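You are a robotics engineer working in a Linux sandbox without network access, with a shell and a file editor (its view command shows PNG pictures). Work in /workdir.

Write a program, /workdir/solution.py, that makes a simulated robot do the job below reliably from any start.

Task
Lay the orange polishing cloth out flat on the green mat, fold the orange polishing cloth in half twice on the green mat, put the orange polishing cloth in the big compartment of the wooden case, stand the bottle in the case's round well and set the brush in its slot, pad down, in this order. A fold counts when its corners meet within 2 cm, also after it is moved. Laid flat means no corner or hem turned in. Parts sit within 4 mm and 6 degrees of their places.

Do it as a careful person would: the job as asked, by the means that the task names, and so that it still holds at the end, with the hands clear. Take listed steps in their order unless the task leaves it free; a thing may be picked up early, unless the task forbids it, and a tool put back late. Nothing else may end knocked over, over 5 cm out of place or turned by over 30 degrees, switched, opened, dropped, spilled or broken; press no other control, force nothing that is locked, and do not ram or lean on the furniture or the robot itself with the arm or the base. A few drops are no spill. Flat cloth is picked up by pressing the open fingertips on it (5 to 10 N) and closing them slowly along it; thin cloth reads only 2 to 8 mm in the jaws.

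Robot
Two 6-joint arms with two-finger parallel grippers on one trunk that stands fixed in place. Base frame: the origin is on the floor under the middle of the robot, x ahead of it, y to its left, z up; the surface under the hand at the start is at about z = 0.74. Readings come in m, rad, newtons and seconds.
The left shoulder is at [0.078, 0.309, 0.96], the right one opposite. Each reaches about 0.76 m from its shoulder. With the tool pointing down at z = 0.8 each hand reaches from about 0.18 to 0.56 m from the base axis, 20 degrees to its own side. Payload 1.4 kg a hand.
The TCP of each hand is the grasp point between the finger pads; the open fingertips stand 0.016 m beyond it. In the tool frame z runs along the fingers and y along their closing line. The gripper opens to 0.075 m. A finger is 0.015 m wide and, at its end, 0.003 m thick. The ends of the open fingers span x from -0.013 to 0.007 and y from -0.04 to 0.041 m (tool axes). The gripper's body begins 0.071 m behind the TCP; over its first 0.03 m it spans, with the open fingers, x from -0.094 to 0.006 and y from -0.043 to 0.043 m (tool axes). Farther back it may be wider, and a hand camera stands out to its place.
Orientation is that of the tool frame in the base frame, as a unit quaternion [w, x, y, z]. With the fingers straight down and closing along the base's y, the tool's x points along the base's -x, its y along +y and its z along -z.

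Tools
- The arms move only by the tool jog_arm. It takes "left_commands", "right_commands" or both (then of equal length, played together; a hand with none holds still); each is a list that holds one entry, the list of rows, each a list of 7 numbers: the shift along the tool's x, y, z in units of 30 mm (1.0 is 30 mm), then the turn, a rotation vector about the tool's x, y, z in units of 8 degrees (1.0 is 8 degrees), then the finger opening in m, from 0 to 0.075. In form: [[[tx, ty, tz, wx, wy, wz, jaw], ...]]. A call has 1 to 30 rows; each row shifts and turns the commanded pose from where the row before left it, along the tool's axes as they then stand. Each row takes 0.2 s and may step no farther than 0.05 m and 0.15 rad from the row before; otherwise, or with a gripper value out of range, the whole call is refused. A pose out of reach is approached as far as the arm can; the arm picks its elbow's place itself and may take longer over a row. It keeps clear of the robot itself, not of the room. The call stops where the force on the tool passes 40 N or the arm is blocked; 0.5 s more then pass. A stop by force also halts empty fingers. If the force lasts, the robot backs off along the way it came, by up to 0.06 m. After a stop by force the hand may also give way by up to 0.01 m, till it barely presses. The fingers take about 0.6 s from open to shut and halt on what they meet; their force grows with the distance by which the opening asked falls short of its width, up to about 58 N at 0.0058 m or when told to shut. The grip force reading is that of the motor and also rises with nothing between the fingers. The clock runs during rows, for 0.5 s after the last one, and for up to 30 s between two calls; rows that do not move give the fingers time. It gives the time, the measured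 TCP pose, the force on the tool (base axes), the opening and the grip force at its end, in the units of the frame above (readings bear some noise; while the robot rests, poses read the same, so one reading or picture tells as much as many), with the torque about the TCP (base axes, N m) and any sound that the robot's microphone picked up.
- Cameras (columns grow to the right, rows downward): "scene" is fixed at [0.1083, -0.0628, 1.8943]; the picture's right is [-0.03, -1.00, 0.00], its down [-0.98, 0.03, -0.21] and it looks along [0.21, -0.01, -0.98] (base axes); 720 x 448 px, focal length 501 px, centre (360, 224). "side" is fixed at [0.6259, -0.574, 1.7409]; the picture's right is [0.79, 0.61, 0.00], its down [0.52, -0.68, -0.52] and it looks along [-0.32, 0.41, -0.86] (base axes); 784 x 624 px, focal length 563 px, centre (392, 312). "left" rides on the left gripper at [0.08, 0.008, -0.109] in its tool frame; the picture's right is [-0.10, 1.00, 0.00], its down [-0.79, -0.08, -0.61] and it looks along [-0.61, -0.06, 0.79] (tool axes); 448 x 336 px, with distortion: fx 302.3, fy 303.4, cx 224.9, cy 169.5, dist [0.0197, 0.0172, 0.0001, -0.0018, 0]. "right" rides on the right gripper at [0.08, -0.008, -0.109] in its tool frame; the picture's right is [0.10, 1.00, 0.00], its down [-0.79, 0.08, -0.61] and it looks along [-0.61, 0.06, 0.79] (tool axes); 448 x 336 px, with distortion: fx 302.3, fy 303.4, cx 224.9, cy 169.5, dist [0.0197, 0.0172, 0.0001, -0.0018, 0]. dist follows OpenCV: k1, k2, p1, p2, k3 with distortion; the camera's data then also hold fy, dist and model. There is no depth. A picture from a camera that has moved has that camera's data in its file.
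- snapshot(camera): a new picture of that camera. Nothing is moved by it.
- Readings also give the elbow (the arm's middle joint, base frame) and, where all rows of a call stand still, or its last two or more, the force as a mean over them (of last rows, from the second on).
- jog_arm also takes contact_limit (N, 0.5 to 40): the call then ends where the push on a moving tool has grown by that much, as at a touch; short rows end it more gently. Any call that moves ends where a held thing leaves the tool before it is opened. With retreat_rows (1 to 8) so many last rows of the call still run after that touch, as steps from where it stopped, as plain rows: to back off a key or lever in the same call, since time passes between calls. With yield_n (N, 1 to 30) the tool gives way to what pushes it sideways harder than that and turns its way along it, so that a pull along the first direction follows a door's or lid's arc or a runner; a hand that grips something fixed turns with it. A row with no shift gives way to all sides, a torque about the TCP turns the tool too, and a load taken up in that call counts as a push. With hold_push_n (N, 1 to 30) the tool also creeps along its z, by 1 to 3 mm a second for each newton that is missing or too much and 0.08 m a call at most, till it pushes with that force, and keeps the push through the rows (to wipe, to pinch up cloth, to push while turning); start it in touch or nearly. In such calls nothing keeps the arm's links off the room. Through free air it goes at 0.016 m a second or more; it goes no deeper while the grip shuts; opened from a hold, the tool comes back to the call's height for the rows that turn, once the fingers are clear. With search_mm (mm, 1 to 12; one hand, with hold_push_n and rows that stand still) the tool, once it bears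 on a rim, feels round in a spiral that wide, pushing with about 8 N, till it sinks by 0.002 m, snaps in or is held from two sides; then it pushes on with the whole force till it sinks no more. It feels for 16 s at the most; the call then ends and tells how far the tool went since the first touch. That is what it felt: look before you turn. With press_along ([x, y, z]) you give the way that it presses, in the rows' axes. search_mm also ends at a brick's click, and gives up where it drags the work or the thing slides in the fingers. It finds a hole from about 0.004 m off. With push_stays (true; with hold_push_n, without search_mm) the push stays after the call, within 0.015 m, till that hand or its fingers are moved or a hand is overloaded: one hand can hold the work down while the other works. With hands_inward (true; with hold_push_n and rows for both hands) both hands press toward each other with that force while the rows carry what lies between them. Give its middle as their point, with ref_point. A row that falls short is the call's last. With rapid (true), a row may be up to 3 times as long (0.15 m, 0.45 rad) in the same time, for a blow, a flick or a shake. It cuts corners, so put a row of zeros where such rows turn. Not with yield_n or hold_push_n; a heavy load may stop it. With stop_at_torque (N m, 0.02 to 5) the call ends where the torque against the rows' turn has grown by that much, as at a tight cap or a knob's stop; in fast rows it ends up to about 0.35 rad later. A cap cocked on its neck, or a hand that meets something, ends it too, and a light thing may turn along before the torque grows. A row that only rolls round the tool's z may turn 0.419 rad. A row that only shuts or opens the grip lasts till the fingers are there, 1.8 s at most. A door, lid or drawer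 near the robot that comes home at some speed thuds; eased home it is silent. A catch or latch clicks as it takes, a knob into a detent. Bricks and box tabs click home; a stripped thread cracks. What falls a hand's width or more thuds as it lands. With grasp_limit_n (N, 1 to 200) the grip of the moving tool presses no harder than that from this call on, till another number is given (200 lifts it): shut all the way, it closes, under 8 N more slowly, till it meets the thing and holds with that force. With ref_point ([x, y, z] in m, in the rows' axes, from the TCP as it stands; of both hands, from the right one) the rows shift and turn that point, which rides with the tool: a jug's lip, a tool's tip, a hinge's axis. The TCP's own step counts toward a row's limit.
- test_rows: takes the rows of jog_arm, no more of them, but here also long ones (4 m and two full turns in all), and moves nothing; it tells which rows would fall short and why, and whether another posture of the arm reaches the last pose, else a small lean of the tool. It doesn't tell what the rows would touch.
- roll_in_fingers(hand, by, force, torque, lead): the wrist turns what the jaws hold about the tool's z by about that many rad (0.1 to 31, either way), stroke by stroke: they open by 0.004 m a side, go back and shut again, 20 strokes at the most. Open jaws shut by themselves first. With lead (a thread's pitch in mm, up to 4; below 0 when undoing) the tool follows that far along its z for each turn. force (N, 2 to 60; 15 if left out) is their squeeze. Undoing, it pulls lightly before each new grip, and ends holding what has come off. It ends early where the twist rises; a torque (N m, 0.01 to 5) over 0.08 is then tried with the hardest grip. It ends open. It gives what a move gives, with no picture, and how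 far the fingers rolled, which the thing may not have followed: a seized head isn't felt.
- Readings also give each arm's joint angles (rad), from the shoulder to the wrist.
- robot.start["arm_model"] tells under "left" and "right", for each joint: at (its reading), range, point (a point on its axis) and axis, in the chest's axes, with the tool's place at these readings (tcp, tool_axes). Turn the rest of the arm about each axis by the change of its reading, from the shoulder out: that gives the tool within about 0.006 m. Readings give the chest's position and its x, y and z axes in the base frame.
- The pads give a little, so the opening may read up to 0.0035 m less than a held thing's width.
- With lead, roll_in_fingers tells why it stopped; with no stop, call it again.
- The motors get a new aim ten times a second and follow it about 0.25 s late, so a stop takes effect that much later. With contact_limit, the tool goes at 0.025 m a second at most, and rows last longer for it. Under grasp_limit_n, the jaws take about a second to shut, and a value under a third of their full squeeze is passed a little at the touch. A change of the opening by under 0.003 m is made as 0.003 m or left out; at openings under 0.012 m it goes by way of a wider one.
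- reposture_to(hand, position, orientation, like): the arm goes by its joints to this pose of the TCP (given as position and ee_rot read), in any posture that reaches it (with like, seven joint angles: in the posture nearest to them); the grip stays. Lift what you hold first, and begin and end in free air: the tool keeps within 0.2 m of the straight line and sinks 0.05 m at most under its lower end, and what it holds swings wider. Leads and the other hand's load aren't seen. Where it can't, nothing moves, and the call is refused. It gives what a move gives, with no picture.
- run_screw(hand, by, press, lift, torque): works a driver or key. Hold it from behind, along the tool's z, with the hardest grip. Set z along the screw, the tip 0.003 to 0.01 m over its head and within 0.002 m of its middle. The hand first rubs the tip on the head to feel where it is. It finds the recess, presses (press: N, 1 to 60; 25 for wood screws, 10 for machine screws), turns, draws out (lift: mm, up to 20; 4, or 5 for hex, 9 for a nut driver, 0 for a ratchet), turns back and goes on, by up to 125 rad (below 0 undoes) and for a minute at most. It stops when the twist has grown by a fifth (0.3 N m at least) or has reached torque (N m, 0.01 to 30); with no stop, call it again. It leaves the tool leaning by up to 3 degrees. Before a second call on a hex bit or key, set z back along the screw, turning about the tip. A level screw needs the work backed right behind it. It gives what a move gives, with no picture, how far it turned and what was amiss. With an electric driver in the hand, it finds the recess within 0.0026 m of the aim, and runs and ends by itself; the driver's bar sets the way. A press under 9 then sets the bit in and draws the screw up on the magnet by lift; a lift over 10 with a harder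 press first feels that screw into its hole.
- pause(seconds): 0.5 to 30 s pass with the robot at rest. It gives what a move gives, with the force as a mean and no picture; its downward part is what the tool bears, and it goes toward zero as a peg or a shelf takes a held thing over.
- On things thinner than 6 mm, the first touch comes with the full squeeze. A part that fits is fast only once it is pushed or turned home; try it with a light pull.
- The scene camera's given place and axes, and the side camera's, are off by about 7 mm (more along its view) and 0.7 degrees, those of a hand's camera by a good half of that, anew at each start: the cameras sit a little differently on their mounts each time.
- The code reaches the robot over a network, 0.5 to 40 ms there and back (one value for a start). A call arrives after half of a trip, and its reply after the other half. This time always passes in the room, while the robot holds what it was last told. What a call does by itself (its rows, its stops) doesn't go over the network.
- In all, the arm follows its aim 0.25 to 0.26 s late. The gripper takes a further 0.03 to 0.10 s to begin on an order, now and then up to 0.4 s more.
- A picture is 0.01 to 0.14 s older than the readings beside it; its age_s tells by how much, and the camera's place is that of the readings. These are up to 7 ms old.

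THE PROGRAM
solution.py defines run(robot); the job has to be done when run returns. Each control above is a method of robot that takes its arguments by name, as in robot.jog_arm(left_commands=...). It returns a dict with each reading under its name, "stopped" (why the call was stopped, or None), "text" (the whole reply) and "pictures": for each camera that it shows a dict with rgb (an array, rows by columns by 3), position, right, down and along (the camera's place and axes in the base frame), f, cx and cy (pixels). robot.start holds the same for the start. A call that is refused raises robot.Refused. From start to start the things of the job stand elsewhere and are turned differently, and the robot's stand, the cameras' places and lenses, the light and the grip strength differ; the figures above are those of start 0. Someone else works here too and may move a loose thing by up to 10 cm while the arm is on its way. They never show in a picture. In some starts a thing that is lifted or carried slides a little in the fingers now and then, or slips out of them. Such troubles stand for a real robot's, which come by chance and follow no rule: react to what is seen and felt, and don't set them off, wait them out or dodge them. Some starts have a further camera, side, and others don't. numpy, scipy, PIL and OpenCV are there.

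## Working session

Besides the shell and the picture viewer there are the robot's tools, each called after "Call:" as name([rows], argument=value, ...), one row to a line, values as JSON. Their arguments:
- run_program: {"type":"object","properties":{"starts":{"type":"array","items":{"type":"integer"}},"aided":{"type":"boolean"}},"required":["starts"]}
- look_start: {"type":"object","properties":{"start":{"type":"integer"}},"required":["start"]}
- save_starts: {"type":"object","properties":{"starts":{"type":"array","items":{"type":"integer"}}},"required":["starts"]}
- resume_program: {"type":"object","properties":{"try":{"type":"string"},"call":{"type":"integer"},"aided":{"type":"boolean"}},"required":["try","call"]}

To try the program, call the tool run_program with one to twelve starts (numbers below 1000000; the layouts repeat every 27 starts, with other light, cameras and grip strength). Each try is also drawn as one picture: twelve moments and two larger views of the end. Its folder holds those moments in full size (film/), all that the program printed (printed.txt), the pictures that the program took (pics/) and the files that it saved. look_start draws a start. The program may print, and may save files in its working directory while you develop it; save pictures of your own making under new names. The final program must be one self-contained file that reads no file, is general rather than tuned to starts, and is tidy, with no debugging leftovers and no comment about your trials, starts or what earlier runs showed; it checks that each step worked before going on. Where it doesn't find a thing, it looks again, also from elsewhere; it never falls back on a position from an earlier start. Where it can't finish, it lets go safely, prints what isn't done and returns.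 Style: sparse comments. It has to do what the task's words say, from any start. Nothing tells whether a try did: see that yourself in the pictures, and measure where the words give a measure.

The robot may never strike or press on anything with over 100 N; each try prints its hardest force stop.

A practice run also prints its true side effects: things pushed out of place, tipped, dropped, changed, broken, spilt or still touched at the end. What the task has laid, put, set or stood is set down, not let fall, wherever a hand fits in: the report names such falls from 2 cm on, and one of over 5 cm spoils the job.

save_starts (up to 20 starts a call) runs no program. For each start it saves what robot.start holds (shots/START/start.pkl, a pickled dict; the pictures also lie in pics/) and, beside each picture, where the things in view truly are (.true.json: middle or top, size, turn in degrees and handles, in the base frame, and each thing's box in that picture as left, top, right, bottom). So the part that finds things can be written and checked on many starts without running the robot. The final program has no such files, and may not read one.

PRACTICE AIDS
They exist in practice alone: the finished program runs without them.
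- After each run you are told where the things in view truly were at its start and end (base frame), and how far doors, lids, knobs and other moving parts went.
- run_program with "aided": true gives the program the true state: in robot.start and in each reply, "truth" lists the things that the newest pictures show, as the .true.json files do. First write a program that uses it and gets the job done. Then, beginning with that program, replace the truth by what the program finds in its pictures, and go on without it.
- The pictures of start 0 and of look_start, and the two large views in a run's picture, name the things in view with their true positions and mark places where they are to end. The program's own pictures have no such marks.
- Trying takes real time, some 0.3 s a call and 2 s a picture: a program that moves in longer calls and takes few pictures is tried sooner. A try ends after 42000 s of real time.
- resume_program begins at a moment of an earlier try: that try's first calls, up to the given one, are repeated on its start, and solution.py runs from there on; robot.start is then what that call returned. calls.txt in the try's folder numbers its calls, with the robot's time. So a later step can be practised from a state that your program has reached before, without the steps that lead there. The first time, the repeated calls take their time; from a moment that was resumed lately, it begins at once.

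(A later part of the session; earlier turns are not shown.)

```bash
cd /workdir && cat src/d_spread.py
```

```text
# ---------------------------------------------------------------- spreading the cloth

HEM = 0.008
ONE_LAYER = 0.0025


def survey(rig, arms=()):
    views = rig.overview() + [rig.look(arm) for arm in arms]
    shape = Shape(views, Grid(rig.mat.point(0, -0.1), 0.48, 0.0015), rig.obstacles)
    keep(rig, 'survey', views)  # DEV
    return shape


def search(rig):
    """Looks for the cloth with the fixed cameras, then with each hand; None if the left hand has fetched it."""
    spots = ((rig.right, (0, -0.3)), (rig.right, (-0.15, -0.1)), (rig.right, (0.15, -0.4)), (rig.left, (-0.15, 0.1)),
             (rig.left, (0.15, 0.2)), (rig.left, (0, 0.5)))
    shape = survey(rig)
    if shape.area < 0.003 and fetch(rig):
        return None
    for arm, spot in spots:
        if shape.area > 0.001:
            return shape
        xy = rig.mat.point(*spot)
        shape = Shape([inspect(rig, arm, at(xy), 0.25)], Grid(xy, 0.3, 0.0015), rig.obstacles)
        rig.park()
    raise Failed("the cloth is not to be seen")


def lane(rig):
    """Where across the mat both arms work best."""
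    return np.clip(-rig.mat.centre[1], -0.035, 0.035)


def remote(rig):
    """From 0 to 1: how much the mat strains the left arm's reach."""
    return np.interp(norm(rig.mat.centre - rig.left.base), (0.58, 0.62), (0, 1))


def inside(xy, inward, closing, gap):
    """The spot nearest to a corner at which both open fingertips stand on the cloth."""
    sides = [way(heading(inward) + turn) for turn in (-np.pi / 4, np.pi / 4)]
    return xy + sum(u * (HEM + 0.003 * abs(cross(u, closing)) + gap / 2 * abs(u @ closing)) for u in sides)


def closer(rig, arm, xy, inward, within=0.015):
    """The corner near `xy` as the hand's camera shows it, or None if there is no cloth there."""
    view = rig.look(arm)
    close = Shape([view], Grid(xy, 0.09, 0.0007), rig.obstacles)
    keep(rig, 'close', [view], xy=xy, corner=True)  # DEV
    if close.area < 0.001 or np.linalg.norm(close.ring - xy, axis=1).min() > 0.04:
        return None
    for c in close.corners:
        if norm(c.xy - xy) < within and c.known > 0.5 and c.blunt < 0.01:
            return c.xy, c.inward
    return close.ring[np.argmin(np.linalg.norm(close.ring - xy, axis=1))], inward


def take(rig, corners, gap=GAP, slack=0.7, single=False):
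    """Each arm pinches its corner (xy, inward, turn), the ridge being turned from the corner's middle line."""
    depth = dict.fromkeys(corners, 0.0)

    def places(arms):
        found = {}
        for arm in arms:
            xy, inward, turn = corners[arm]
            xy, ridge = xy + depth[arm] * inward, heading(inward) + turn
            spot = inside(xy, inward, way(ridge + np.pi / 2), gap)
            R = pinch_tool(rig, arm, spot, ridge, slack, 0.3 * (len(corners) - 1))
            R = pinch_tool(rig, arm, spot, ridge, 1.5, 0.3) if R is None else R
            if R is None:
                print('   no tool', arm.side, mm(xy - rig.mat.centre))  # DEV
                return None
            found[arm] = inside(xy, inward, R[:2, 1], gap), R
            arm.body = wrap(heading(inward) - facing(R))
        return found

    corners = dict(corners)
    for attempt in range(3):
        arms = [arm for arm in corners if not arm.holding]
        plan = places(arms)
        if plan is None or not hover(rig, {arm: ((xy + corners[arm][0]) / 2, R) for arm, (xy, R) in plan.items()}, gap):
            return False
        for arm in arms:
            seen = closer(rig, arm, *corners[arm][:2])
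            if seen is None:
                print('   not there')  # DEV
                return False
            corners[arm] = (*seen, corners[arm][2])
        plan = places(arms)
        if plan is None:
            return False
        if pinch(rig, plan, gap) is None:
            return False
        for arm in arms: d = np.linalg.norm(_data[-1]['own'][:, :2] - corners[arm][0], axis=1); print('   take', arm.side, mm(corners[arm][0] - rig.mat.centre), 'c%d miss %d' % (d.argmin(), 1000 * d.min()), 'body %.1f tilt %.2f gap %d' % (arm.body, np.arccos(-plan[arm][1][2, 2]), gap * 1000), 'w %d' % (arm.width * 1e4))  # DEV
        again = [arm for arm in arms if not arm.holding or single and attempt < 2 and arm.width > ONE_LAYER]
        if not again:
            return True
        gap = min(gap + 0.01 * any(not arm.holding for arm in again), 0.06)
        for arm in again:
            depth[arm] += 0.02 * bool(arm.holding)
        let_go(rig, again, gap)
    return False


def release(rig, arms):
    let_go(rig, arms)
    rig.park(*arms)


def put_down(rig):
    """Lowers whatever cloth the hands hold to the mat before they let go."""
    arms = [arm for arm in rig.arms if arm.holding]
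    if arms:
        middle = np.mean([tip(arm)[:2] for arm in arms], 0)
        shift = rig.mat.point(*np.clip(rig.mat.local(middle), (-0.08, -0.3), (0.1, 0.08))) - middle
        carry(rig, {arm: [[*(tip(arm)[:2] + shift), height, facing(arm.aim[1])] for height in (tip(arm)[2], 0.015)]
                    for arm in arms})
    release(rig, rig.arms)


def trail(rig, arm, length):
    """Lets the cloth hang from one hand and draws it out on the table, its tail towards the other arm."""
    mat, s = rig.mat, arm.sign
    start = mat.point(-0.09, -0.12 * s + (s < 0) * 0.03)
    start[1] = np.clip(start[1], -0.18, 0.06)
    along = unit([np.interp(mat.centre[0], (0.5, 0.575), (0.42, 0.42 if s > 0 else 0.1)), 0.9 * s])
    yaw = heading(-along) - arm.body
    carry(rig, {arm: [[*(tip(arm)[:2] + start) / 2, 0.28, yaw], [*start, 0.35, yaw]]}, rest=1)
    shake(rig, [arm], (0, 0, -0.08))
    carry(rig, {arm: [[*(start + along * 0.12), length - 0.04, yaw],
                      [*(start + along * (length + 0.07)), 0.035 + 0.015 * s, yaw]]}, speed=0.15, least=0.45, skew=0.6)


def sweep(rig, span, path, inward, **options):
    """Takes both hands abreast through waypoints (x on the mat, height)."""
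    paths = {arm: [[*rig.mat.point(x, lane(rig) + arm.sign * span / 2), height, -arm.sign * inward - arm.body]
                   for x, height in path] for arm in rig.arms}

    def room(leaning):
        return min(apart({arm: reach(rig, arm, w[:2], w[2], w[3], *leaning) for arm, w in zip(paths, stop)})
                   for stop in zip(*paths.values()))

    leanings = (0.4, 0), (0.45, 0.4), (0.5, 0.8), (0.7, 0.4), (0.8, 0.8)
    least, skew = next((leaning for leaning in leanings if room(leaning) > 0.025), None) or max(leanings, key=room)
    carry(rig, paths, least=least, skew=skew, **options)


def between(rig):
    return norm((tip(rig.left) - tip(rig.right))[:2])


def shake(rig, arms, jerk):
    rig.send({arm: [((arm.command[0] + k * np.array(jerk), arm.command[1]), 0) for k in (1, 0, 1, 0, 1, 0, 0, 0)]
              for arm in arms}, rapid=True)


def hang(rig, longest, x, inward):
    """Lifts the cloth and parts the hands till it is taut between them; returns their span."""
    span = min(between(rig), longest)
    sweep(rig, span, [(0.0, 0.22)], inward, rest=1)
    while span < longest + 0.02 and span - between(rig) < 0.02:
        span += 0.02
        sweep(rig, span, [(0.0, 0.22)], inward, rest=1)
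    span = min(between(rig) - 0.006, longest)
    sweep(rig, span, [(x, 0.24)], inward, rest=1)
    shake(rig, rig.arms, (-0.09 * np.sign(x), 0, 0))
    say(rig, '  hang %.3f of %.3f' % (between(rig), span))  # DEV
    return span


def lay_away(rig, inward):
    """Draws the cloth down on the mat away from the robot, which brings its lowest corners to the front."""
    span = hang(rig, 0.3, -0.14, inward)
    sweep(rig, span, [(-0.05, 0.165), (min(0.085, 0.59 - rig.mat.centre[0]), 0.015)], inward, speed=0.15)


def lay_flat(rig, inward):
    """Draws the cloth towards the robot till its near hem hangs over the table's edge, where it falls open."""
    span = hang(rig, 0.238, 0.12, inward)
    sweep(rig, span, [(0.02, 0.165), (-0.08, 0.08)], inward, speed=0.15)
    sweep(rig, span, [(-0.12, 0.05), (rig.edge, 0.04), (rig.edge - 0.01, 0.015)], inward, speed=0.15)
    shape = survey(rig, rig.arms)
    lying = np.where(shape.mask, rig.mat.local(shape.grid.xy)[..., 0] - rig.edge, 0).max(0)
    say(rig, '  lying %d' % (1e3 * np.median(lying[lying > 0]) if lying.any() else 0))  # DEV
    if (lying > 0.65 * SIDE).sum() <= (lying > 0).sum() / 2:
        sweep(rig, span, [(-0.1, 0.14), (0.11, 0.24), (0.05, 0.165), (-0.09, 0.015)], inward)
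    release(rig, rig.arms)


def draw_up(rig, shape):
    """Drags the cloth by its far corners from the table's edge to the middle of the mat."""
    corners = shape.box()[0]
    half = np.array([SIDE, min(norm(corners[1, 1] - corners[1, -1]) + 0.012, SIDE)]) / 2
    with suppress(Setback):
        drag_corners(rig, corners, half, (1, 1), (1, -1))
    release(rig, rig.arms)
    return survey(rig)


def corner_goal(rig, half, key):
    centre = -0.007 - 0.009 * remote(rig), lane(rig)
    return rig.mat.point(*(centre + half * np.array(key)))


def drag_corners(rig, corners, half, *keys):
    yaw = heading(corners[1, 1] - corners[1, -1] + corners[-1, 1] - corners[-1, -1]) - np.pi / 2
    stroke(rig, {arm: (corners[key] - 0.02 * way(yaw + heading(key)), corner_goal(rig, half, key) - 0.02 * unit(key))
                 for arm, key in zip(rig.arms, keys)})


def first_hold(rig, shape, tried):
    for c, arm in product(shape.corners, (rig.right, rig.left)):
        fresh = all(norm(c.xy - xy) > 0.015 for xy in tried)
        if fresh and c.known > 0.5 and pinch_tool(rig, arm, c.xy + 0.03 * c.inward, heading(c.inward)) is not None:
            tried.append(c.xy)
            return take(rig, {arm: (c.xy, c.inward, 0)}, 0.042)
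    tried.clear()
    return False


def take_top(rig, arms, xy, floor=0.0):
    """Pinches the cloth away from its rim, where the upper layer comes up alone."""
    for arm in arms:
        pose = reach(rig, arm, xy, floor, arm.bearing(xy), 0.1)
        if arm.margin(pose) > 0.05 and pose[1][2, 2] < -0.7:
            arm.body = 0.0
            rig.swing({arm: reach(rig, arm, xy, 0.09, arm.bearing(xy), np.arccos(-pose[1][2, 2]))}, jaw=0.04)
            return pinch(rig, {arm: (xy, pose[1])}, 0.04, 5.0, floor + 0.003, 0.02)
    return False


def take_tail(rig, holder):
    """The free hand takes the corner that is farthest from the other one's hold."""
    length = 0.27
    for _ in range(3):
        trail(rig, holder, length)
        shape, grip = survey(rig), tip(holder)[:2]
        must(shape.area > 0.001, "the cloth is hidden")
        far = np.linalg.norm(shape.ring - grip, axis=1)
        say(rig, 'trail %s far %.3f' % (holder.side, far.max()))  # DEV
        if far.max() < 0.17:
            break
        tails = [(c.xy, c.inward) for c in shape.corners if norm(c.xy - grip) > far.max() - 0.03]
        xy, inward = tails[0] if tails else (shape.ring[np.argmax(far)], shape.inward[np.argmax(far)])
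        if take(rig, {rig.other(holder): (xy, inward, 0)}, 0.04):
            return True
        release(rig, [rig.other(holder)])
        length = np.clip(far.max() - 0.015, 0.19, 0.3)
    return False


def open_out(rig, holder):
    """The holder changes over to a corner next to the other hand's; the cloth is then laid down by these two."""
    lay_away(rig, np.pi / 2)
    holder, free = rig.other(holder), holder
    let_go(rig, [free])
    peer(rig, free, rig.mat.point(0, lane(rig)))
    shape, grip = survey(rig, [free]), tip(holder)[:2]
    say(rig, 'folded')  # DEV
    print('   corners', [(mm(c.xy - rig.mat.centre), mm(norm(c.xy - grip)), round(float(c.cost), 1), round(float(max(u @ unit(grip - c.xy) for u in c.sides)), 2), 'T' if np.linalg.norm(own(rig)[:, :2] - c.xy, axis=1).min() < 0.01 else '') for c in shape.corners[:3]])  # DEV
    c = next((c for c in shape.corners if 0.14 < norm(c.xy - grip) < 0.26 and c.xy[0] < grip[0] - 0.07), None)
    if c and take(rig, {free: (c.xy, c.inward, np.pi / 4 * np.sign(cross(c.inward, grip - c.xy)))}, single=True):
        lay_flat(rig, np.pi / 4)


def peer(rig, arm, xy):
    """Turns the hand's camera on this place from the arm's own side, clear of the other hand."""
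    for tilt in (0.0, 0.15, 0.3, 0.45):
        R = tool(arm.bearing(xy) - 0.5 * arm.sign, tilt)
        pose = at(xy) - R @ (arm.lens + 0.33 * unit([-0.6, 0, 0.8])), R
        if arm.margin(pose) > 0.05 and clear(rig, pose) and apart({arm: pose, rig.other(arm): rig.other(arm).aim}) > 0.04:
            return rig.swing({arm: pose})
    return rig.park(arm)


def stretch(rig, shape):
    """Drags the corners, two opposite ones at a time, to where those of the flat cloth belong. Wrinkles that would
    skew the folds make one diagonal short; that one is pulled farther."""
    short, extra, last, misfits = 1 if shape.skew() > 0 else -1, 0.0025, None, []
    for _ in range(5):
        _, yaw, misfit = shape.misfit(FLAT)
        misfits.append(misfit)
        skew = short * shape.skew()
        say(rig, '  stretch misfit %d skew %d' % (1000 * shape.misfit(FLAT, 0.004)[2], 1000 * skew))  # DEV
        stuck = len(misfits) > 2 and misfits[-1] > max(0.6 * misfits[-3], 0.007 + rig.curl)
        if stuck or last and is_flat(rig, shape) and -0.009 < skew < 0.001:
            break
        extra += 0.004 * (skew > 0.001)
        last = short if skew > 0.001 or last != short and skew > -0.009 else -short
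        last = last if abs(yaw - rig.mat.yaw) < 0.25 else -int(np.sign(yaw))
        drag_corners(rig, shape.box()[0], SIDE / 2 + extra * (last == short), (-last, 1), (last, -1))
        shape = survey(rig)
        must(shape.area > 0.5 * SIDE ** 2, "the cloth has been rumpled")
    return shape


def is_flat(rig, shape):
    centre, yaw, misfit = shape.misfit(FLAT, rig.curl)
    return (misfit < 0.0065 and abs(yaw - rig.mat.yaw) < 0.12 and abs(rig.mat.local(centre)[1] - lane(rig)) < 0.02
            and (np.abs(rig.mat.local(shape.ring)) < MAT_HALF).all() and shape.chamfer(FLAT) < 0.007 + rig.curl)


def slide_near(rig, shape):
    """Brings the cloth's far corners within reach."""
    corners, inner = shape.box()[0], shape.grid.xy[shape.depth() > 0.018]
    back = rot([0, 0, np.pi / 2 - heading(corners[1, 1] - corners[1, -1])])[:2, :2]
    strokes = {}
    for arm in rig.arms:
        spots = inner[workable(rig, arm, inner)]
        must(len(spots), "the cloth is out of reach")
        xy = spots[np.argmin(np.linalg.norm(spots - 0.4 * corners[-1, arm.sign] - 0.6 * corners[1, arm.sign], axis=1))]
        x, y = back @ (xy - (corners[1, 1] + corners[1, -1]) / 2)
        strokes[arm] = xy, rig.mat.point(max(0.03 + x, rig.edge + 0.015), np.clip(lane(rig) / 2 + y, -0.2, 0.14))
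    stroke(rig, strokes)
    shape = survey(rig)
    must(shape.area > 0.001, "the cloth is hidden")
    return shape


def relay(rig, shape, again):
    """Takes a half spread cloth by the hem that shows best and lays it anew. Large flaps fall open as it hangs;
    small ones that are tucked under come on top when it is turned over."""
    frame = cv2.boxPoints(cv2.minAreaRect(shape.ring.astype(np.float32)))
    lacks = {key: np.linalg.norm(frame - xy, axis=1).min() for key, xy in shape.box()[0].items()}
    end = -1 if max(lacks[1, 1], lacks[1, -1]) > max(0.04, lacks[-1, 1], lacks[-1, -1]) else 1
    say(rig, 'relay %d' % (end > 0))  # DEV
    corners = (slide_near(rig, shape) if end > 0 else shape).box()[0]
    ahead = heading(corners[end, 1] - corners[end, -1]) + end * np.pi / 2
    turns = {arm: end * arm.sign * np.pi / 4 for arm in rig.arms}
    must(take(rig, {arm: (corners[end, arm.sign], way(ahead + turn), turn) for arm, turn in turns.items()}, slack=0.6),
         "the hands did not get hold of the corners")
    if again and end < 0:
        lay_away(rig, np.pi / 4)
        release(rig, rig.arms)
    else:
        lay_flat(rig, np.pi / 2 + end * np.pi / 4)


def workable(rig, arm, xy):
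    """Where the fingertips may bear on the table."""
    x, y = rig.mat.local(xy).T
    beside_case = y < np.interp(x, (0.07, 0.11), (0.145, 0.19))
    return (x > rig.edge + 0.015) & (y > -0.3) & beside_case & (np.linalg.norm(xy - arm.base, axis=-1) < 0.66)


def wipe(rig, shape, through, course):
    """One hand draws the cloth back to the middle of the mat by its rim and pins it there. The other wipes away
    from it, which unrolls the flaps that lie on top."""
    arm, pin = rig.arms if np.sin(course) > 0.2 * np.cos(course) else rig.arms[::-1]
    along = way(course)
    line = through + np.arange(-0.45, 0.3, 0.001)[:, None] * along
    depth = shape.grid.value(shape.depth(), line)
    free = {hand: np.nonzero(workable(rig, hand, line))[0] for hand in rig.arms}
    spots = free[pin][depth[free[pin]] > 0.014]
    must(len(spots) and len(free[arm]), "the cloth is out of reach")
    flap = int(np.clip(1000 * (0.38 - np.ptp(shape.ring @ along)), 30, 130))
    end = np.nonzero(depth > 0)[0][-1] + flap
    back = max(1000 * (line[spots[0]] - rig.mat.point(-0.02, 0)) @ along + 120, end - max(flap - 50, 0) - free[arm][-1])
    back = int(np.clip(back, 0, spots[0] - free[pin][0]))
    held, end = spots[0] - back, end - back
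    start = max(held + 25, end - 2 * flap - 20)

    def pair(places, heights, aside=0.0):
        poses = {}
        for hand in (arm, pin, arm):
            xy = line[int(np.clip(places[hand is arm], *free[hand][[0, -1]]))] + [0, aside * hand.sign]
            poses[hand] = nearest(rig, hand, xy, heights[hand is arm], tool(0, 0.15, -0.55 * hand.sign),
                                  poses.get(rig.other(hand)))
        if apart(poses) > 0.015:
            return poses
        must(places[1] - places[0] < 80, "there is no room for both hands")
        return pair((places[0], places[1] + 15), heights, aside)

    def go(*stages):
        must(rig.move({hand: [stage[hand] for stage in stages] for hand in rig.arms}, speed=0.12))

    first = spots[0], max(spots[0] + 25, start)
    steps = [(pair((i, max(i + 25, start)), (0.001, 0.04)), (4, 0)) for i in np.r_[[spots[0]] * 2, spots[0]:held:-14]]
    steps += [(pair((held, start), (0.001, height)), (7, 0)) for height in (0.04, 0.02, 0.006)]
    steps += [(pair((held, i), (0.001, 0.001)), (7, 1.5)) for i in np.r_[start, start:end:20, end, end]]
    must(rig.swing(pair(first, (0.08, 0.08), 0.04), jaw=0))
    go(pair(first, (0.035, 0.05)), pair(first, (0.008, 0.04)))
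    must(rig.send({hand: [(hand.pressing(poses[hand], push[hand is arm]), 0) for poses, push in steps]
                   for hand in rig.arms}))
    go(*(pair((held, end), (height, height)) for height in (0.015, 0.06)))


def creases(shape):
    """The straight stretches of the outline that are not hems, as (middle, outward course), the likeliest first."""
    found, yaw = [], np.radians(cv2.minAreaRect(shape.ring.astype(np.float32))[2])
    for course in np.radians(np.arange(0, 360, 3)):
        far = shape.ring @ way(course)
        brink = shape.ring[far > far.max() - 0.004]
        side = cross(way(course), brink)
        ends = brink[[side.argmin(), side.argmax()]]
        squared = any(c.cost < 5 and np.linalg.norm(ends - c.xy, axis=1).min() < 0.02 for c in shape.corners)
        aligned = shape.area > 0.75 * SIDE ** 2 and abs(wrap(course - yaw, np.pi / 2)) < 0.3
        weight = 0 if np.ptp(far) > 0.235 and (squared or aligned) else 0.3 if squared else 1
        found.append((np.ptp(side), weight, ends.mean(0), course))
    longest = ndi.maximum_filter1d([f[0] for f in found], 13, mode="wrap")
    found = [f for f, most in zip(found, longest) if f[0] == most > 0.022 and f[1]]
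    return [f[2:] for f in sorted(found, key=lambda f: -f[0] * f[1])]


def smooth(rig, shape):
    """Wipes across each crease of the outline till none of them opens any farther, and stretches the cloth if it is open."""
    vain, stretched = [], False
    for _ in range(14):
        astray = shape.centre - rig.mat.point(-0.02, 0)
        targets = [(shape.centre, heading(astray))] * (norm(astray) > 0.08)
        targets += [t for t in creases(shape) if all(abs(wrap(t[1] - course)) > 0.5 for course in vain)]
        if not targets:
            if stretched or shape.area < 0.83 * SIDE ** 2 or shape.box()[1] > 0.022:
                break
            shape, stretched = stretch(rig, shape), True
            if is_flat(rig, shape):
                break
            continue
        try:
            wipe(rig, shape, *targets[0])
        except Setback as s:
            print('   wipe setback', s)  # DEV
            if norm(astray) > 0.08:
                break
        finally:
            back_off(rig, rig.arms)
            rig.park()
        area, shape, stretched = shape.area, survey(rig), False
        must(shape.area > 0.001, "the cloth is hidden")
        say(rig, 'wiped %d%s %.2f' % (np.degrees(targets[0][1]), 'c' * (norm(astray) > 0.08), shape.area / SIDE ** 2))  # DEV
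        gain = (shape.area - area) / SIDE ** 2
        vain = [] if gain > 0.12 else vain + [targets[0][1]] * bool(gain < 0.035)
    return shape


def spread(rig, layered):
    """Works the cloth open till it lies flat. Flaps that are tucked under come on top as it is turned over."""
    tried, relays, trails = [], 0, 0
    for _ in range(60):
        try:
            holder = next((arm for arm in rig.arms if arm.holding), None)
            if holder and trails < 3:
                release(rig, [rig.other(holder)])
                relays, trails = 0, trails + 1
                layered = not take_tail(rig, holder)
                if not layered:
                    open_out(rig, holder)
            put_down(rig)
            trails, shape = 0, search(rig)
            if shape is None:
                continue
            local = rig.mat.local(shape.ring)
            if local[:, 0].min() < rig.edge + 0.008 and np.abs(local[:, 1]).max() < 0.25:
                say(rig, 'over1')  # DEV
                shape = draw_up(rig, shape)
                must(shape.area > 0.001, "the cloth is hidden")
            say(rig, 'free area %.2f stray %d' % (shape.area / SIDE ** 2, 1000 * shape.box()[1]))  # DEV
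            if shape.area > 0.6 * layered * SIDE ** 2 and norm(shape.centre - rig.mat.centre) < 0.17:
                shape = smooth(rig, shape)
            if is_flat(rig, shape):
                return shape
            if shape.misfit(FLAT, 0.02)[2] < 0.009:
                rig.curl = min(rig.curl + 0.003, 0.012)
            if shape.area > 0.53 * SIDE ** 2 and relays < 4:
                relays += 1
                relay(rig, shape, relays % 2 == 0)
            elif not (layered and take_top(rig, rig.arms[::-1], shape.deepest())):
                release(rig, rig.arms)
                layered = not first_hold(rig, survey(rig) if layered else shape, tried)
        except Setback as setback:
            print("Trying again:", setback)
    raise Failed("the cloth would not lie flat")
```

```bash
cd /workdir && cat tools/f4.py | head -40; python3 tools/f4.py '205_*' | cut -c1-220 | head -70; cat src/dev.py | sed -n 1,111p | grep -n "def rel" -A12; grep -n "def spreadof" -A6 src/dev.py
```

```text
import sys,re,glob
for d in sorted(glob.glob('/workdir/runs/'+sys.argv[1])):
    o=[]; sk=[]
    for l in open(d+'/log.txt'):
        l=l.strip()
        if 'free area' in l: sk=[]
        if 'stretch misfit' in l: sk.append(l.split('skew ')[1].split()[0])
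        for pat,f in ((r'\[(\d+) (\d+)s\] flat','\n  flat@{0},{1}s sk'+','.join(sk)),(r'.*free1 +\S+ \[\[(-?\d+),(-?\d+),-?\d+\],\[(-?\d+),(-?\d+),-?\d+\],\[(-?\d+),(-?\d+)',None),(r'VAR (\d) 0.0(\d+) (\S+)','V{0}/{1}/{2}'),
            (r'.*shut2 (g\d+) \S+ tilt \S+ \S+ (\S+ \S+) w (\d+)','{0} {1} w{2}'),(r'.*free2 +(\S+) (\S+)','SQ {0} {1}'),(r'.*wedged \S+ (w\d+) +(\d+)','{0}:{1}'),(r'bay (\S+) (\d+) (\[.*?\]) (.*)','BAY {0} m{1}'),
            (r'square (\S+) (\d+) (.*)','MAT {0} m{1} {2}'),(r'setback (\S+) (.{,22})','!{0} {1}'),(r'EXC \S+ (.{,50})','EXC {0}'),(r'! stopped (\d+) row \d+ (.{,50})','STOP{0} {1}'),(r'again (.{,20})','AGAIN({0})')):
            m=re.match(pat,l)
            if m and f is None: g=list(map(int,m.groups())); o.append('off(%d,%d)(%d,%d)'%(g[0],g[1],g[2]-g[4],g[3]-g[5]))
            elif m and 'dev limit' not in l and 'left the tool' not in l: o.append(f.format(*m.groups()).replace(', ',','))
    print(d.split('/')[-1],*o)
205_start54 STOP152 (left hand): the force on the tool passed its limi 
  flat@466,774s sk6,-6 off(4,-14)(4,0) g64 [-16,-23,23,19] [7,6,17,14] w2429 SQ 28/36 [[25,2,21],[6,-2,-2],[-3,-2,-1]] MAT 30/37 m13 [136,133] w16:43 !pack the left hand did not  w19:47 BAY 47/50 m11 AGAIN(the cloth does
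205_start55 
  flat@128,196s sk6,-4 !fold_once the cloth was out of r off(-15,2)(-15,-1) !fold_twice the cloth was out of r g64 [-42,-30,35,33] [-4,1,3,0] w2630 SQ 17/19 [[0,-8,1],[4,-17,-7],[2,-16,-6]] MAT 18/20 m18 [133,130] AGAIN(
  flat@334,532s sk0,-3 off(2,3)(-7,13) !fold_twice the cloth was out of r g64 [-19,-21,30,26] [10,9,-2,-1] w7585 !fold_twice the pinch missed the m g64 [-11,-21,27,23] [16,12,4,4] w2529 SQ 32/32 [[1,1,5],[27,-17,2],[6,-6
205_start56
205_start57 
  flat@129,198s sk6,-5 off(3,5)(-14,6) g64 [-12,-15,31,20] [4,3,2,5] w8627 SQ 28/28 [[-1,1,1],[26,-6,-2],[3,7,-2]] MAT 28/28 m13 [135,129] w16:27 !pack the left hand did not  w16:30 !pack the left hand did not  w11:38 !p
  flat@365,601s sk6,-2 !fold_once the cloth was out of r off(0,0)(1,1) g64 [-32,-32,30,5] [-11,-11,12,29] w2059 SQ 55/55 [[1,-2,5],[5,21,0],[-25,46,0]] MAT 53/53 m15 [143,149] w31:57 BAY 59/59 m17 AGAIN(the cloth does no
205_start59 
  flat@286,457s sk11,-5 off(-9,13)(-8,1) g64 [-13,-13,50,25] [18,19,3,6] w2424 SQ 59/59 [[7,-14,-2],[47,-35,-9],[26,-31,-9]] MAT 58/58 m16 [137,156] w36:54 BAY 45/46 m19 AGAIN(the cloth does not l)
205_start60 
  flat@282,439s sk1,-11,-6 off(-5,-4)(-2,-3) g64 [-9,-16,37,31] [9,8,-6,-4] w7032 SQ 54/54 [[15,-9,-2],[46,-28,-2],[36,-20,-1]] MAT 53/53 m15 [137,154] w16:52 !pack the left hand did not  w16:52 !pack the left hand did n
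205_start62 
  flat@128,189s sk4,-4 off(-9,10)(-16,4) g64 [-16,-26,33,26] [10,12,6,7] w2232 SQ 33/33 [[0,-6,5],[30,-14,0],[9,3,0]] MAT 32/32 m14 [130,139] w32:25 BAY 7/11 m5 
  flat@300,466s sk1,-8 off(-4,2)(-7,1) g64 [-19,-31,33,23] [8,5,5,12] w2428 SQ 33/33 [[12,-11,3],[29,-14,1],[3,7,-1]] MAT 33/33 m16 [131,140] AGAIN(the corners do not m) 
  flat@455,722s sk3,-6 off(0,-6)(0,0) g64 [-17,-27,19,17] [0,-2,18,18] w2106 !fold_twice the pinch missed the m g64 [-20,-21,20,14] [11,9,10,13] w2500 !fold_twice the pinch missed the m g64 [-19,-20,21,17] [10,9,5,8] w26
205_start63 
  flat@129,203s sk5,-5 off(-8,5)(-5,3) !fold_twice the cloth was out of r g64 [-21,-31,29,24] [13,-2,6,8] w2421 !fold_twice the pinch missed the m g64 [-16,-21,25,24] [2,1,0,0] w2421 !fold_twice the pinch missed the m g6
  flat@307,523s sk2,-1 off(-8,-6)(1,-3) !fold_twice the cloth was out of r g64 [-14,-31,33,32] [10,5,-10,-7] w2127 SQ 59/59 [[27,-21,6],[44,-39,0],[39,-36,0]] MAT 59/59 m18 [156,143] AGAIN(the corners do not m) EXC the b
205_start64
205_start66 STOP94 (right hand): the force on the tool passed its lim 
  flat@179,288s sk4,-1 off(2,6)(-1,1) g64 [-13,-19,35,19] [11,8,-10,-4] w1930 SQ 41/41 [[3,4,0],[32,-25,-3],[10,-17,-3]] MAT 42/42 m14 [138,145] w30:38 BAY 21/21 m6 
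  flat@353,550s sk4,-1 off(-4,-3)(-2,-3) g64 [-19,-22,17,18] [9,9,-3,-1] w2304 !fold_twice the pinch missed the m g64 [-20,-25,18,16] [5,2,11,13] w4133 SQ 18/19 [[14,-8,3],[5,-3,0],[0,4,0]] MAT 18/18 m14 [134,137] w19:30
205_start75
205_start80 STOP200 (left hand): the force on the tool passed its limi EXC the bottle would not go into its place []
101:def rel(rig, name, yaw, cam=None):
102-    shot(rig, cam or rig.right, 'f'); checkpoint(rig); c = own(rig); Rz = rot([0, 0, yaw])
103-    c = c[getattr(rig, 'order', [0, 1, 2, 3])]
104-    print('  [%d] %-6s' % (rig.robot.n, name), spreadof(rig), str(mm(((c[1:] - c[0]) @ Rz))).replace(' ', ''), 'b', mm([*rig.mat.local(c[0]), c[0, 2] - TABLE]))
105-def ordered(rig):
106-    c = rig.mat.local(own(rig)); c -= c.mean(0)
107-    rig.order = [int(np.argmax(c @ k)) for k in ((1, 1), (-1, 1), (-1, -1), (1, -1))]
108-def gauge(rig, what):
109-    if not rig.robot.truth: return
110-    rig.robot.snapshot(camera='side' if 'side' in rig.fixed else 'scene'); c = own(rig)
111-    print('   gauge', what, '%d' % (100 * np.linalg.norm(c[:, None] - c, axis=2).sum() / 2 / 1.708), 'low', mm(c[:, 2].min() - TABLE))
70:def spreadof(rig):
71-    c = own(rig); return '%d/%d' % (mm(np.linalg.norm(c[:, None, :2] - c[:, :2], axis=2).max()), mm(np.linalg.norm(c[:, None] - c, axis=2).max()))
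72-def run(robot):
73-    try: main(robot)
74-    except Exception:
75-        import traceback; print('EXC', traceback.format_exc().strip().split('\n')[-1], [(f.name, f.lineno) for f in traceback.extract_tb(__import__('sys').exc_info()[2])][1:-2])
76-_data = []; _moved = []
```

```bash
cd /workdir && for r in 190 191 192 193 194 195 196 197 198 199 200 201 202 203 204; do for d in runs/${r}_*; do grep -E "shut2|hang2|free2" $d/log.txt 2>/dev/null | sed -E "s/^ +\[[0-9]+\] //; s/ b \[.*//" | tr '\n' '|' | sed "s#^#$(basename $d) #" | cut -c1-420; echo; done; done | grep -v '^$' | tail -42
```

```text
193_start14 shut2 g44 tilt 0.45 [105,108,110,109] w 26|hang2  28/28 [[-4,-9,3],[21,3,-3],[0,3,-4]]|free2  6/6 [[-1,-4,1],[-2,1,-1],[-1,2,0]]|
195_start10 shut2 g44 tilt 0.45 [119,119,115,131] w 19|shut2 g44 tilt 0.45 [116,116,117,134] w 19|shut2 g44 tilt 0.45 [115,115,116,133] w 19|
195_start12 shut2 g44 tilt 0.45 [119,110,104,123] w 21|hang2  27/30 [[10,-17,23],[5,10,15],[14,-2,0]]|free2  38/38 [[19,-21,-4],[9,16,-4],[-2,1,-4]]|
195_start2 shut2 g44 tilt 0.45 [120,125,121,124] w 22|hang2  37/37 [[-24,-16,14],[12,-9,10],[4,-4,0]]|free2  21/22 [[10,-19,7],[13,-13,-1],[2,-4,0]]|
195_start27 shut2 g44 tilt 0.45 [132,122,111,110] w 22|shut2 g44 tilt 0.45 [133,122,109,111] w 22|shut2 g44 tilt 0.45 [134,123,112,113] w 22|
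195_start30 shut2 g44 tilt 0.45 [122,108,114,112] w 21|hang2  31/36 [[-15,1,20],[10,-8,13],[14,11,1]]|free2  24/24 [[20,-8,0],[17,-10,-2],[2,7,-3]]|
195_start34 shut2 g44 tilt 0.45 [131,110,113,94] w 26|shut2 g44 tilt 0.45 [134,108,116,93] w 26|
195_start47 shut2 g44 tilt 0.45 [122,115,122,119] w 21|hang2  22/22 [[-11,1,12],[11,-2,9],[3,10,4]]|free2  12/13 [[11,-2,6],[11,-5,-5],[3,4,-1]]|
196_start12 shut2 g44 tilt 0.45 [105,109,110,130] w 21|shut2 g44 tilt 0.45 [108,110,110,134] w 21|shut2 g44 tilt 0.45 [118,111,112,130] w 18|hang2  174/185 [[11,-168,76],[21,-141,65],[143,-55,32]]|free2  156/156 [[93,-97,7],[80,-73,2],[152,36,0]]|
196_start27 shut2 g44 tilt 0.45 [101,112,107,128] w 22|shut2 g44 tilt 0.45 [102,111,109,130] w 22|shut2 g44 tilt 0.45 [111,117,111,124] w 19|hang2  157/162 [[19,-99,78],[59,-89,74],[152,-39,40]]|free2  100/100 [[93,-37,4],[79,-12,-3],[47,41,-3]]|
196_start28 shut2 g44 tilt 0.45 [112,113,112,122] w 21|hang2  19/24 [[-3,-19,14],[9,-13,10],[4,-7,-6]]|free2  32/32 [[17,-26,-2],[12,-11,-2],[-4,-4,-1]]|
198_start27 shut2 tilt 0.45 [105,105,122,132] [-10, -13, -57, -49] w 22|shut2 tilt 0.45 [125,124,123,144] [-56, -60, -55, -46] w 15|hang2  178/184 [[18,-107,68],[48,-105,68],[155,-88,44]]|free2  163/163 [[78,-83,7],[75,-74,0],[142,-81,0]]|
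198_start28 shut2 tilt 0.45 [118,123,121,135] [-40, -58, -62, -46] w 17|hang2  184/190 [[34,-120,77],[59,-100,71],[176,-54,47]]|free2  114/114 [[92,-62,0],[81,-39,0],[112,-21,0]]|
199_start12 shut2 g75 p10 tilt 0.45 [123,130,-121,-129] [-29,-36,27,20] [9,6,11,9] w 24|hang2  25/34 [[-13,-18,13],[8,-6,7],[10,-7,-10]]|free2  20/23 [[11,-16,11],[9,-9,-1],[-7,-8,-1]]|
200_start27 shut2 g75 p10 tilt 0.45 [120,130,-120,-132] [-33,-36,27,23] [6,8,9,8] w 31|hang2  76/77 [[-28,1,4],[46,-18,-2],[24,-12,-23]]|free2  23/23 [[-8,-2,8],[4,-18,-2],[-14,-18,1]]|
201_start12 shut2 g75 p10 tilt 0 [124,129,-116,-126] [-38,-41,28,24] [-7,-7,2,1] w 2127|hang2  44/53 [[-24,-8,4],[15,13,-7],[13,16,-25]]|free2  19/19 [[-4,0,11],[10,2,0],[-9,6,0]]|
202_start12 shut2 g75 e0 tilt 0 [122,128,-118,-127] [-35,-40,32,26] [0,-2,9,12] w 2427|hang2  34/41 [[-5,-11,1],[20,9,-4],[19,13,-22]]|free2  25/27 [[-4,-4,10],[0,9,0],[-17,17,0]]|
204_start10 shut2 g62 e19 tilt 0 [131,129,-124,-125] [-24,-48,23,24] [-7,-14,18,19] w 2327|shut2 g74 e19 tilt 0 [128,115,-127,-126] [-31,-52,47,44] [6,6,-7,-7] w 2727|shut2 g75 e19 tilt 0 [126,92,-125,-126] [-17,-11,40,40] [10,7,-1,-1] w 2327|hang2  29/35 [[1,-12,22],[17,-23,20],[11,-17,19]]|free2  34/34 [[15,-10,4],[26,-22,-3],[25,-17,-2]]|
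204_start12 shut2 g64 p10 tilt 0.45 [128,128,-127,-127] [-23,-34,25,23] [10,9,-6,-5] w 27|hang2  60/63 [[-4,3,19],[46,-30,30],[19,-9,4]]|free2  56/56 [[20,-17,-5],[30,-47,-5],[-1,-9,-5]]|
204_start14 shut2 g62 e19 tilt 0 [126,124,-123,-127] [-42,-42,38,39] [-20,-16,-3,-5] w 2233|hang2  27/27 [[-2,12,0],[25,11,-2],[24,8,-3]]|free2  8/8 [[-1,1,0],[7,3,-1],[0,3,-1]]|
204_start2 shut2 g62 e19 tilt 0 [121,129,-119,-132] [-16,-19,33,25] [4,4,1,4] w 2306|hang2  53/61 [[-6,-53,25],[8,-46,39],[11,-4,0]]|free2  67/67 [[24,-48,0],[42,-45,0],[3,10,0]]|shut2 g50 e19 tilt 0 [127,121,-126,-116] [-5,-11,20,6] [12,8,8,14] w 1919|hang2  49/59 [[-28,-27,34],[13,-28,26],[7,7,1]]|free2  50/50 [[24,-30,2],[33,-35,0],[3,5,0]]|
204_start27 shut2 g64 p10 tilt 0.45 [129,127,-125,-128] [-32,-31,26,24] [17,20,18,20] w 31|hang2  18/22 [[-1,-2,4],[6,-4,9],[11,12,-5]]|free2  24/24 [[5,-2,1],[14,-9,-2],[-3,9,-2]]|
204_start28 shut2 g62 e19 tilt 0 [126,124,-124,-122] [-22,-37,24,25] [-2,-6,0,0] w 2129|hang2  35/40 [[-9,-9,24],[23,5,4],[20,8,2]]|free2  15/18 [[15,-3,-9],[12,4,-11],[4,5,-11]]|
204_start30 shut2 g64 p10 tilt 0.45 [125,121,-128,-129] [-24,-28,22,24] [19,14,26,24] w 29|hang2  56/59 [[-12,-41,27],[40,-20,10],[20,-10,4]]|free2  41/42 [[24,-34,8],[15,-14,-7],[2,-2,-6]]|
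204_start35 shut2 g64 p10 tilt 0.45 [128,124,-129,-129] [-25,-27,29,23] [34,32,15,7] w 29|hang2  42/45 [[-21,-13,12],[14,-34,6],[13,-37,-5]]|free2  33/33 [[1,-1,1],[4,-33,-2],[-6,-32,-1]]|
```

```bash
cd /workdir && grep -B3 -A1 "cut short" runs/209_start62/log.txt runs/209_start54/log.txt runs/209_start57/log.txt | cut -c1-330 | head -50; grep -n "def swing" -A42 src/a_core.py
```

```text
runs/209_start62/log.txt-[87 136s] free area 0.51 stray 146 open 0.53 top 21 [[84,212,17],[-71,27,1],[74,-152,8],[-93,36,1]] w [252, 252]
runs/209_start62/log.txt-   ! 90 left hand out of reach, approached as far as the arm can: row 8 (row 8: the arm would meet the robot's body; short by 0.011 m and 0.035 rad)
runs/209_start62/log.txt-   ! 91 left hand out of reach, approached as far as the arm can: row 1 (row 1: the arm would meet the robot's body; short by 0.027 m and 0.122 rad)
runs/209_start62/log.txt:   wipe setback a move was cut short
runs/209_start62/log.txt-[97 151s] wiped 0 0.62 open 0.63 top 18 [[64,200,3],[-71,27,1],[44,-152,4],[-132,34,1]] w [0, 0]
--
runs/209_start62/log.txt-   ! 104 left hand out of reach, approached as far as the arm can: row 1 (row 1: the arm would meet the robot's body; short by 0.019 m and 0.087 rad)
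runs/209_start62/log.txt-   ! 105 left hand out of reach, approached as far as the arm can: row 1 (row 1: the arm would meet the robot's body; short by 0.019 m and 0.087 rad)
runs/209_start62/log.txt-   ! 106 left hand out of reach, approached as far as the arm can: row 1 (row 1: the arm would meet the robot's body; short by 0.018 m and 0.087 rad)
runs/209_start62/log.txt:   wipe setback a move was cut short
runs/209_start62/log.txt-[112 169s] wiped 0 0.63 open 0.64 top 21 [[60,196,6],[-71,27,1],[39,-151,4],[-137,35,1]] w [0, 0]
--
runs/209_start62/log.txt-[127 194s] free area 0.66 stray 24 open 0.67 top 15 [[19,189,7],[-83,19,1],[14,-176,3],[-161,9,1]] w [252, 244]
runs/209_start62/log.txt-   ! 130 left hand out of reach, approached as far as the arm can: row 1 (row 1: the arm would meet the robot's body; short by 0.004 m and 0.017 rad)
runs/209_start62/log.txt-   ! 131 left hand out of reach, approached as far as the arm can: row 1 (row 1: the arm would meet the robot's body; short by 0.024 m and 0.122 rad)
runs/209_start62/log.txt:   wipe setback a move was cut short
runs/209_start62/log.txt-[137 208s] wiped 357 0.66 open 0.67 top 15 [[19,189,7],[-83,19,1],[14,-176,3],[-161,9,1]] w [0, 0]
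--
runs/209_start62/log.txt-[217 351s] free area 0.44 stray 47 open 0.45 top 30 [[113,197,1],[-41,15,3],[80,-137,17],[-43,53,1]] w [252, 248]
runs/209_start62/log.txt-   ! 220 left hand out of reach, approached as far as the arm can: row 11 (row 11: the arm would meet the robot's body; short by 0.008 m and 0.07 rad)
runs/209_start62/log.txt-   ! 221 left hand out of reach, approached as far as the arm can: row 1 (row 1: the arm would meet the robot's body; short by 0.027 m and 0.105 rad)
runs/209_start62/log.txt:   wipe setback a move was cut short
runs/209_start62/log.txt-[227 367s] wiped 357 0.71 open 0.73 top 16 [[66,203,1],[-42,16,1],[1,-146,10],[-127,59,1]] w [0, 0]
runs/209_start62/log.txt-[235 384s] wiped 126 0.72 open 0.73 top 13 [[97,165,1],[-11,-22,1],[13,-176,10],[-112,41,1]] w [0, 0]
runs/209_start62/log.txt-   ! 238 left hand out of reach, approached as far as the arm can: row 7 (row 7: the arm would meet the robot's body; short by 0.009 m and 0.052 rad)
runs/209_start62/log.txt-   ! 239 left hand out of reach, approached as far as the arm can: row 1 (row 1: the arm would meet the robot's body; short by 0.025 m and 0.105 rad)
runs/209_start62/log.txt:   wipe setback a move was cut short
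runs/209_start62/log.txt-[245 399s] wiped 354 0.77 open 0.78 top 18 [[75,170,1],[-12,-22,1],[-17,-171,11],[-141,48,1]] w [0, 0]
runs/209_start62/log.txt-   ! 248 left hand out of reach, approached as far as the arm can: row 4 (row 4: the arm would meet the robot's body; short by 0.007 m and 0.035 rad)
runs/209_start62/log.txt-   ! 249 left hand out of reach, approached as far as the arm can: row 1 (row 1: the arm would meet the robot's body; short by 0.021 m and 0.087 rad)
runs/209_start62/log.txt:   wipe setback a move was cut short
runs/209_start62/log.txt-   ! 250 left hand out of reach, approached as far as the arm can: row 1 (row 1: the arm would meet the robot's body; short by 0.014 m and 0.0 rad)
559:    def swing(self, goals, jaw=None, rest=1):
560-        """Like move, but through free air by the joints, so that no pose on the way is out of reach."""
561-        spans = {arm: (arm.joints(arm.command)[0], arm.joints(arm.nominal(pose))[0]) for arm, pose in goals.items()}
562-        count = 1
563-        for arm, (q0, q1) in spans.items():
564-            poses = [arm.chain(q0 + (q1 - q0) * t)[0] for t in np.linspace(0, 1, 9)]
565-            for (p0, R0), (p1, R1) in zip(poses, poses[1:]):
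566-                count = max(count, int(np.ceil(8 * max(norm(p1 - p0) / 0.045, norm(rotvec(R0.T @ R1)) / 0.14))))
567-        plan = {arm: [] for arm in spans}
568-        for (arm, (q0, q1)), k in product(spans.items(), range(count + rest)):
569-            p, R = arm.chain(q0 + (np.clip(q1, LOW + 0.02, HIGH - 0.02) - q0) * min(k + 1, count) / count)[0]
570-            lift = max(TABLE + 0.045 - p[2] - TIP * R[2, 2], 0)
571-            plan[arm].append(((p + lift * UP, R), arm.jaw if jaw is None else jaw))
572-        return self.send(plan)
573-
574-    def grip(self, arms, jaw, rows=1, **options):
575-        return self.send({arm: [(arm.command, arm.jaw + (jaw - arm.jaw) * (k + 1) / rows) for k in range(rows)]
576-                          for arm in arms}, **options)
577-
578-    def look(self, camera):
579-        name = camera.side if isinstance(camera, Arm) else camera
580-        view = View(self.robot.snapshot(camera=name)["pictures"][name])
581-        view.wood = self.wood.get(name)
582-        if isinstance(camera, Arm):
583-            camera.place(view)
584-            view.hidden[262:, 70:] = 1
585-            for side, part in product((1, -1), FINGER):
586-                view.hide(view.tool[0] + ((part + [0, camera.width / 2, 0]) * [1, side, 1]) @ view.tool[1].T)
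587-        elif self.fixed[name] is not None:
588-            view.pos, view.R = self.fixed[name]
589-        return view
590-
591-    def overview(self):
592-        return [self.look(name) for name in self.fixed]
593-
594-    def home(self, arm, aside=0.52):
595-        return np.r_[arm.base + 0.242 * way(aside * arm.sign), 0.98], tool((aside - 0.07) * arm.sign, 0.1)
596-
597-    def park(self, *arms):
598-        """A halted call leaves the commanded pose in doubt; at home it is set anew."""
599-        arms = arms or self.arms
600-        if self.swing({arm: self.home(arm) for arm in arms}):
601-            for arm in (arm for arm in arms if arm.astray or norm(arm.reading[0] - arm.command[0]) > 0.015):
```

```bash
cd /workdir && grep -h -B2 -A1 "wipe setback" runs/20[789]_start{54,55,56,57,59,60,63,64,66,75,80}/log.txt 2>/dev/null | cut -c1-200 | head -40; sed -n 440,558p src/a_core.py
```

```text
[81 122s]   hang 0.276 of 0.281 open 0.18 top 266 [[-143,184,266],[-107,33,70],[-130,-129,180],[-130,-24,137]] w [22, 25]
[89 133s] free area 0.52 stray 13 open 0.54 top 35 [[66,199,18],[-123,37,5],[41,-125,8],[2,-18,1]] w [253, 246]
   wipe setback the cloth is out of reach
[92 134s] wiped 3 0.52 open 0.54 top 35 [[66,199,18],[-123,37,5],[41,-125,8],[2,-18,1]] w [253, 246]
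--
   corners [([-30, 159], 103, 5.2, 0.99, 'T'), ([-39, 83], 121, 23.0, 0.53, ''), ([94, -98], 234, 24.8, 1.0, 'T')]
[93 144s] free area 0.31 stray 68 open 0.35 top 44 [[-3,159,1],[34,110,1],[95,-113,1],[87,32,4]] w [250, 250]
   wipe setback the cloth is out of reach
[97 146s] wiped 357 0.31 open 0.35 top 44 [[-3,159,1],[34,110,1],[95,-113,1],[87,32,4]] w [250, 250]
--
[88 128s] free area 0.34 stray 25 open 0.37 top 40 [[-64,150,1],[8,141,1],[76,-58,1],[85,38,1]] w [254, 250]
[96 146s] wiped 210 0.34 open 0.36 top 39 [[-62,148,1],[1,138,1],[77,-61,1],[85,51,1]] w [0, 0]
   wipe setback the cloth is out of reach
[99 148s] wiped 354 0.34 open 0.36 top 39 [[-62,148,1],[1,138,1],[77,-61,1],[85,51,1]] w [0, 0]
[107 167s] wiped 90 0.38 open 0.41 top 37 [[-116,-14,1],[-33,34,4],[93,-135,1],[65,-30,2]] w [0, 0]
   wipe setback the cloth is out of reach
[110 168s] wiped 243 0.38 open 0.41 top 37 [[-116,-14,1],[-33,34,4],[93,-135,1],[65,-30,2]] w [0, 0]
    def align(self, view):
        """Corrects the pose of a fixed camera."""
        rays = view.rays(mat_edge(view))
        if len(rays) < 30:
            return
        pos, R, x = view.pos, view.R, np.zeros(6)
        sigma = np.repeat([0.012, 0.012], 3)
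        for k in range(10):
            r, J = self.misfit(pos + x[:3], rot(x[3:]) @ R, rays)
            Jw = J / (0.3 * (1 + (r / max(0.4, 10 * 0.5 ** k)) ** 2))[:, None]
            x -= np.linalg.solve(J.T @ Jw + np.diag(1 / sigma ** 2), Jw.T @ r + x / sigma ** 2)
        view.pos, view.R = pos + x[:3], rot(x[3:]) @ R


def find_mat(views):
    fits = []
    for view in views:
        grid = Grid([0.5, 0.0], 0.6, 0.004)
        seen = largest(ndi.binary_opening(view.sample(greenness(view.rgb)[2], grid.points()) > 0.5))
        if seen.sum() * grid.step ** 2 < 0.5 * 4 * MAT_HALF.prod():
            continue
        centre, size, angle = cv2.minAreaRect(grid.xy[seen].astype(np.float32))
        if np.abs(np.sort(size) - 2 * MAT_HALF).max() < 0.025:
            yaw = np.radians(angle) + (np.pi / 2 if size[0] > size[1] else 0)
            fits.append([*centre, wrap(yaw, np.pi)])
    if fits:
        x, y, yaw = np.mean(fits, 0)
        return Mat([x, y], yaw)
    return None


# ---------------------------------------------------------------- motion

class Rig:
    """Both arms and all cameras, in the frame that the mat defines."""

    def __init__(self, robot):
        self.robot = robot
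        self.left, self.right = self.arms = [Arm(side, robot.start) for side in ("left", "right")]
        self.fixed = {name: None for name in ("scene", "side") if name in robot.start["pictures"]}
        self.mat = self.edge = self.case = None
        self.wood = {}
        self.obstacles = []
        self.curl = 0.003

    def other(self, arm):
        return self.left if arm is self.right else self.right

    def read(self, reply):
        for arm in self.arms:
            arm.read(reply)
        for arm in self.arms:
            if arm.holding and arm.width < arm.holding:
                arm.holding = 0.0
                raise Setback("the %s hand lost its hold" % arm.side)

    def jog(self, steps, **options):
        """Plays the first steps in one call; returns how many are behind it, and why it ended early if it did."""
        rows, done, after = {arm: [] for arm in steps[0]}, 0, []
        while done < len(steps) and len(after) < 30:
            parts = 1
            for arm, ((p, R), _) in steps[done].items():
                p0, R0 = arm.command
                length = max(norm(p - p0) / 0.048, norm(rotvec(R0.T @ R)) / 0.145)
                parts = max(parts, np.ceil(length / (3 if options.get("rapid") else 1)))
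            for arm, (pose, arm.jaw) in steps[done].items():
                (p0, R0), (p, R) = arm.command, blend(arm.command, pose, 1 / parts)
                row = np.r_[R0.T @ (p - p0) / 0.03, np.degrees(rotvec(R0.T @ R)) / 8]
                rows[arm].append([*np.where(np.abs(row) < 1e-6, 0, row).tolist(), float(arm.jaw)])
                arm.command = p, R
            done += parts == 1
            after.append((done, {arm: arm.command for arm in rows}))
        reply = self.robot.jog_arm(**{arm.side + "_commands": [rows[arm]] for arm in rows}, **options)
        halt = reply["stopped"] or "".join(re.findall(r".*out of reach.*", reply["text"]))
        if halt:
            row = re.search(r"row (\d+)", halt)
            done, poses = after[min(int(row.group(1)), len(after)) - 1 if row else -1]
            for arm in rows:
                arm.read(reply)
                arm.command = arm.reading if reply["stopped"] or arm.side + " hand" in halt else poses[arm]
                arm.astray = True
        self.read(reply)
        return done, halt

    def send(self, plan, **options):
        """Plays lists of (nominal pose, jaw); returns whether all of it was carried out, or very nearly."""
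        steps = [{arm: own[min(i, len(own) - 1)] for arm, own in plan.items()}
                 for i in range(max(len(own) for own in plan.values()))]
        halts = 0
        while steps:
            done, halt = self.jog(steps, **options)
            if halt:
                halts += 1
                short = [float(metres) for metres in re.findall(r"short by ([\d.]+) m", halt)]
                if halts > 6 or "left the tool" not in halt and max(short, default=1) > 0.02:
                    return False
                done = done if short else max(done - 1, 0)
            steps = steps[done:]
        return True

    def move(self, goals, speed=0.2, jaw=None, rest=0, **options):
        """Takes each arm through its list of true poses, all in step, on straight lines."""
        goals = {arm: [poses] if isinstance(poses, tuple) else poses for arm, poses in goals.items()}
        plan = {arm: [] for arm in goals}
        last = {arm: arm.aim for arm in goals}
        for i in range(max(len(poses) for poses in goals.values())):
            ends = {arm: poses[min(i, len(poses) - 1)] for arm, poses in goals.items()}
            count = max(max(norm(ends[a][0] - last[a][0]) / (0.2 * min(speed, 0.21)),
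                            norm(rotvec(last[a][1].T @ ends[a][1])) / min(0.125, speed)) for a in goals)
            count = max(1, int(np.ceil(count)))
            for arm in goals:
                width = arm.jaw if jaw is None else jaw
                plan[arm] += [(arm.nominal(blend(last[arm], ends[arm], (k + 1) / count)), width)
                              for k in range(count)]
            last = ends
        for steps in plan.values():
            steps += steps[-1:] * rest
        return self.send(plan, **options)
```

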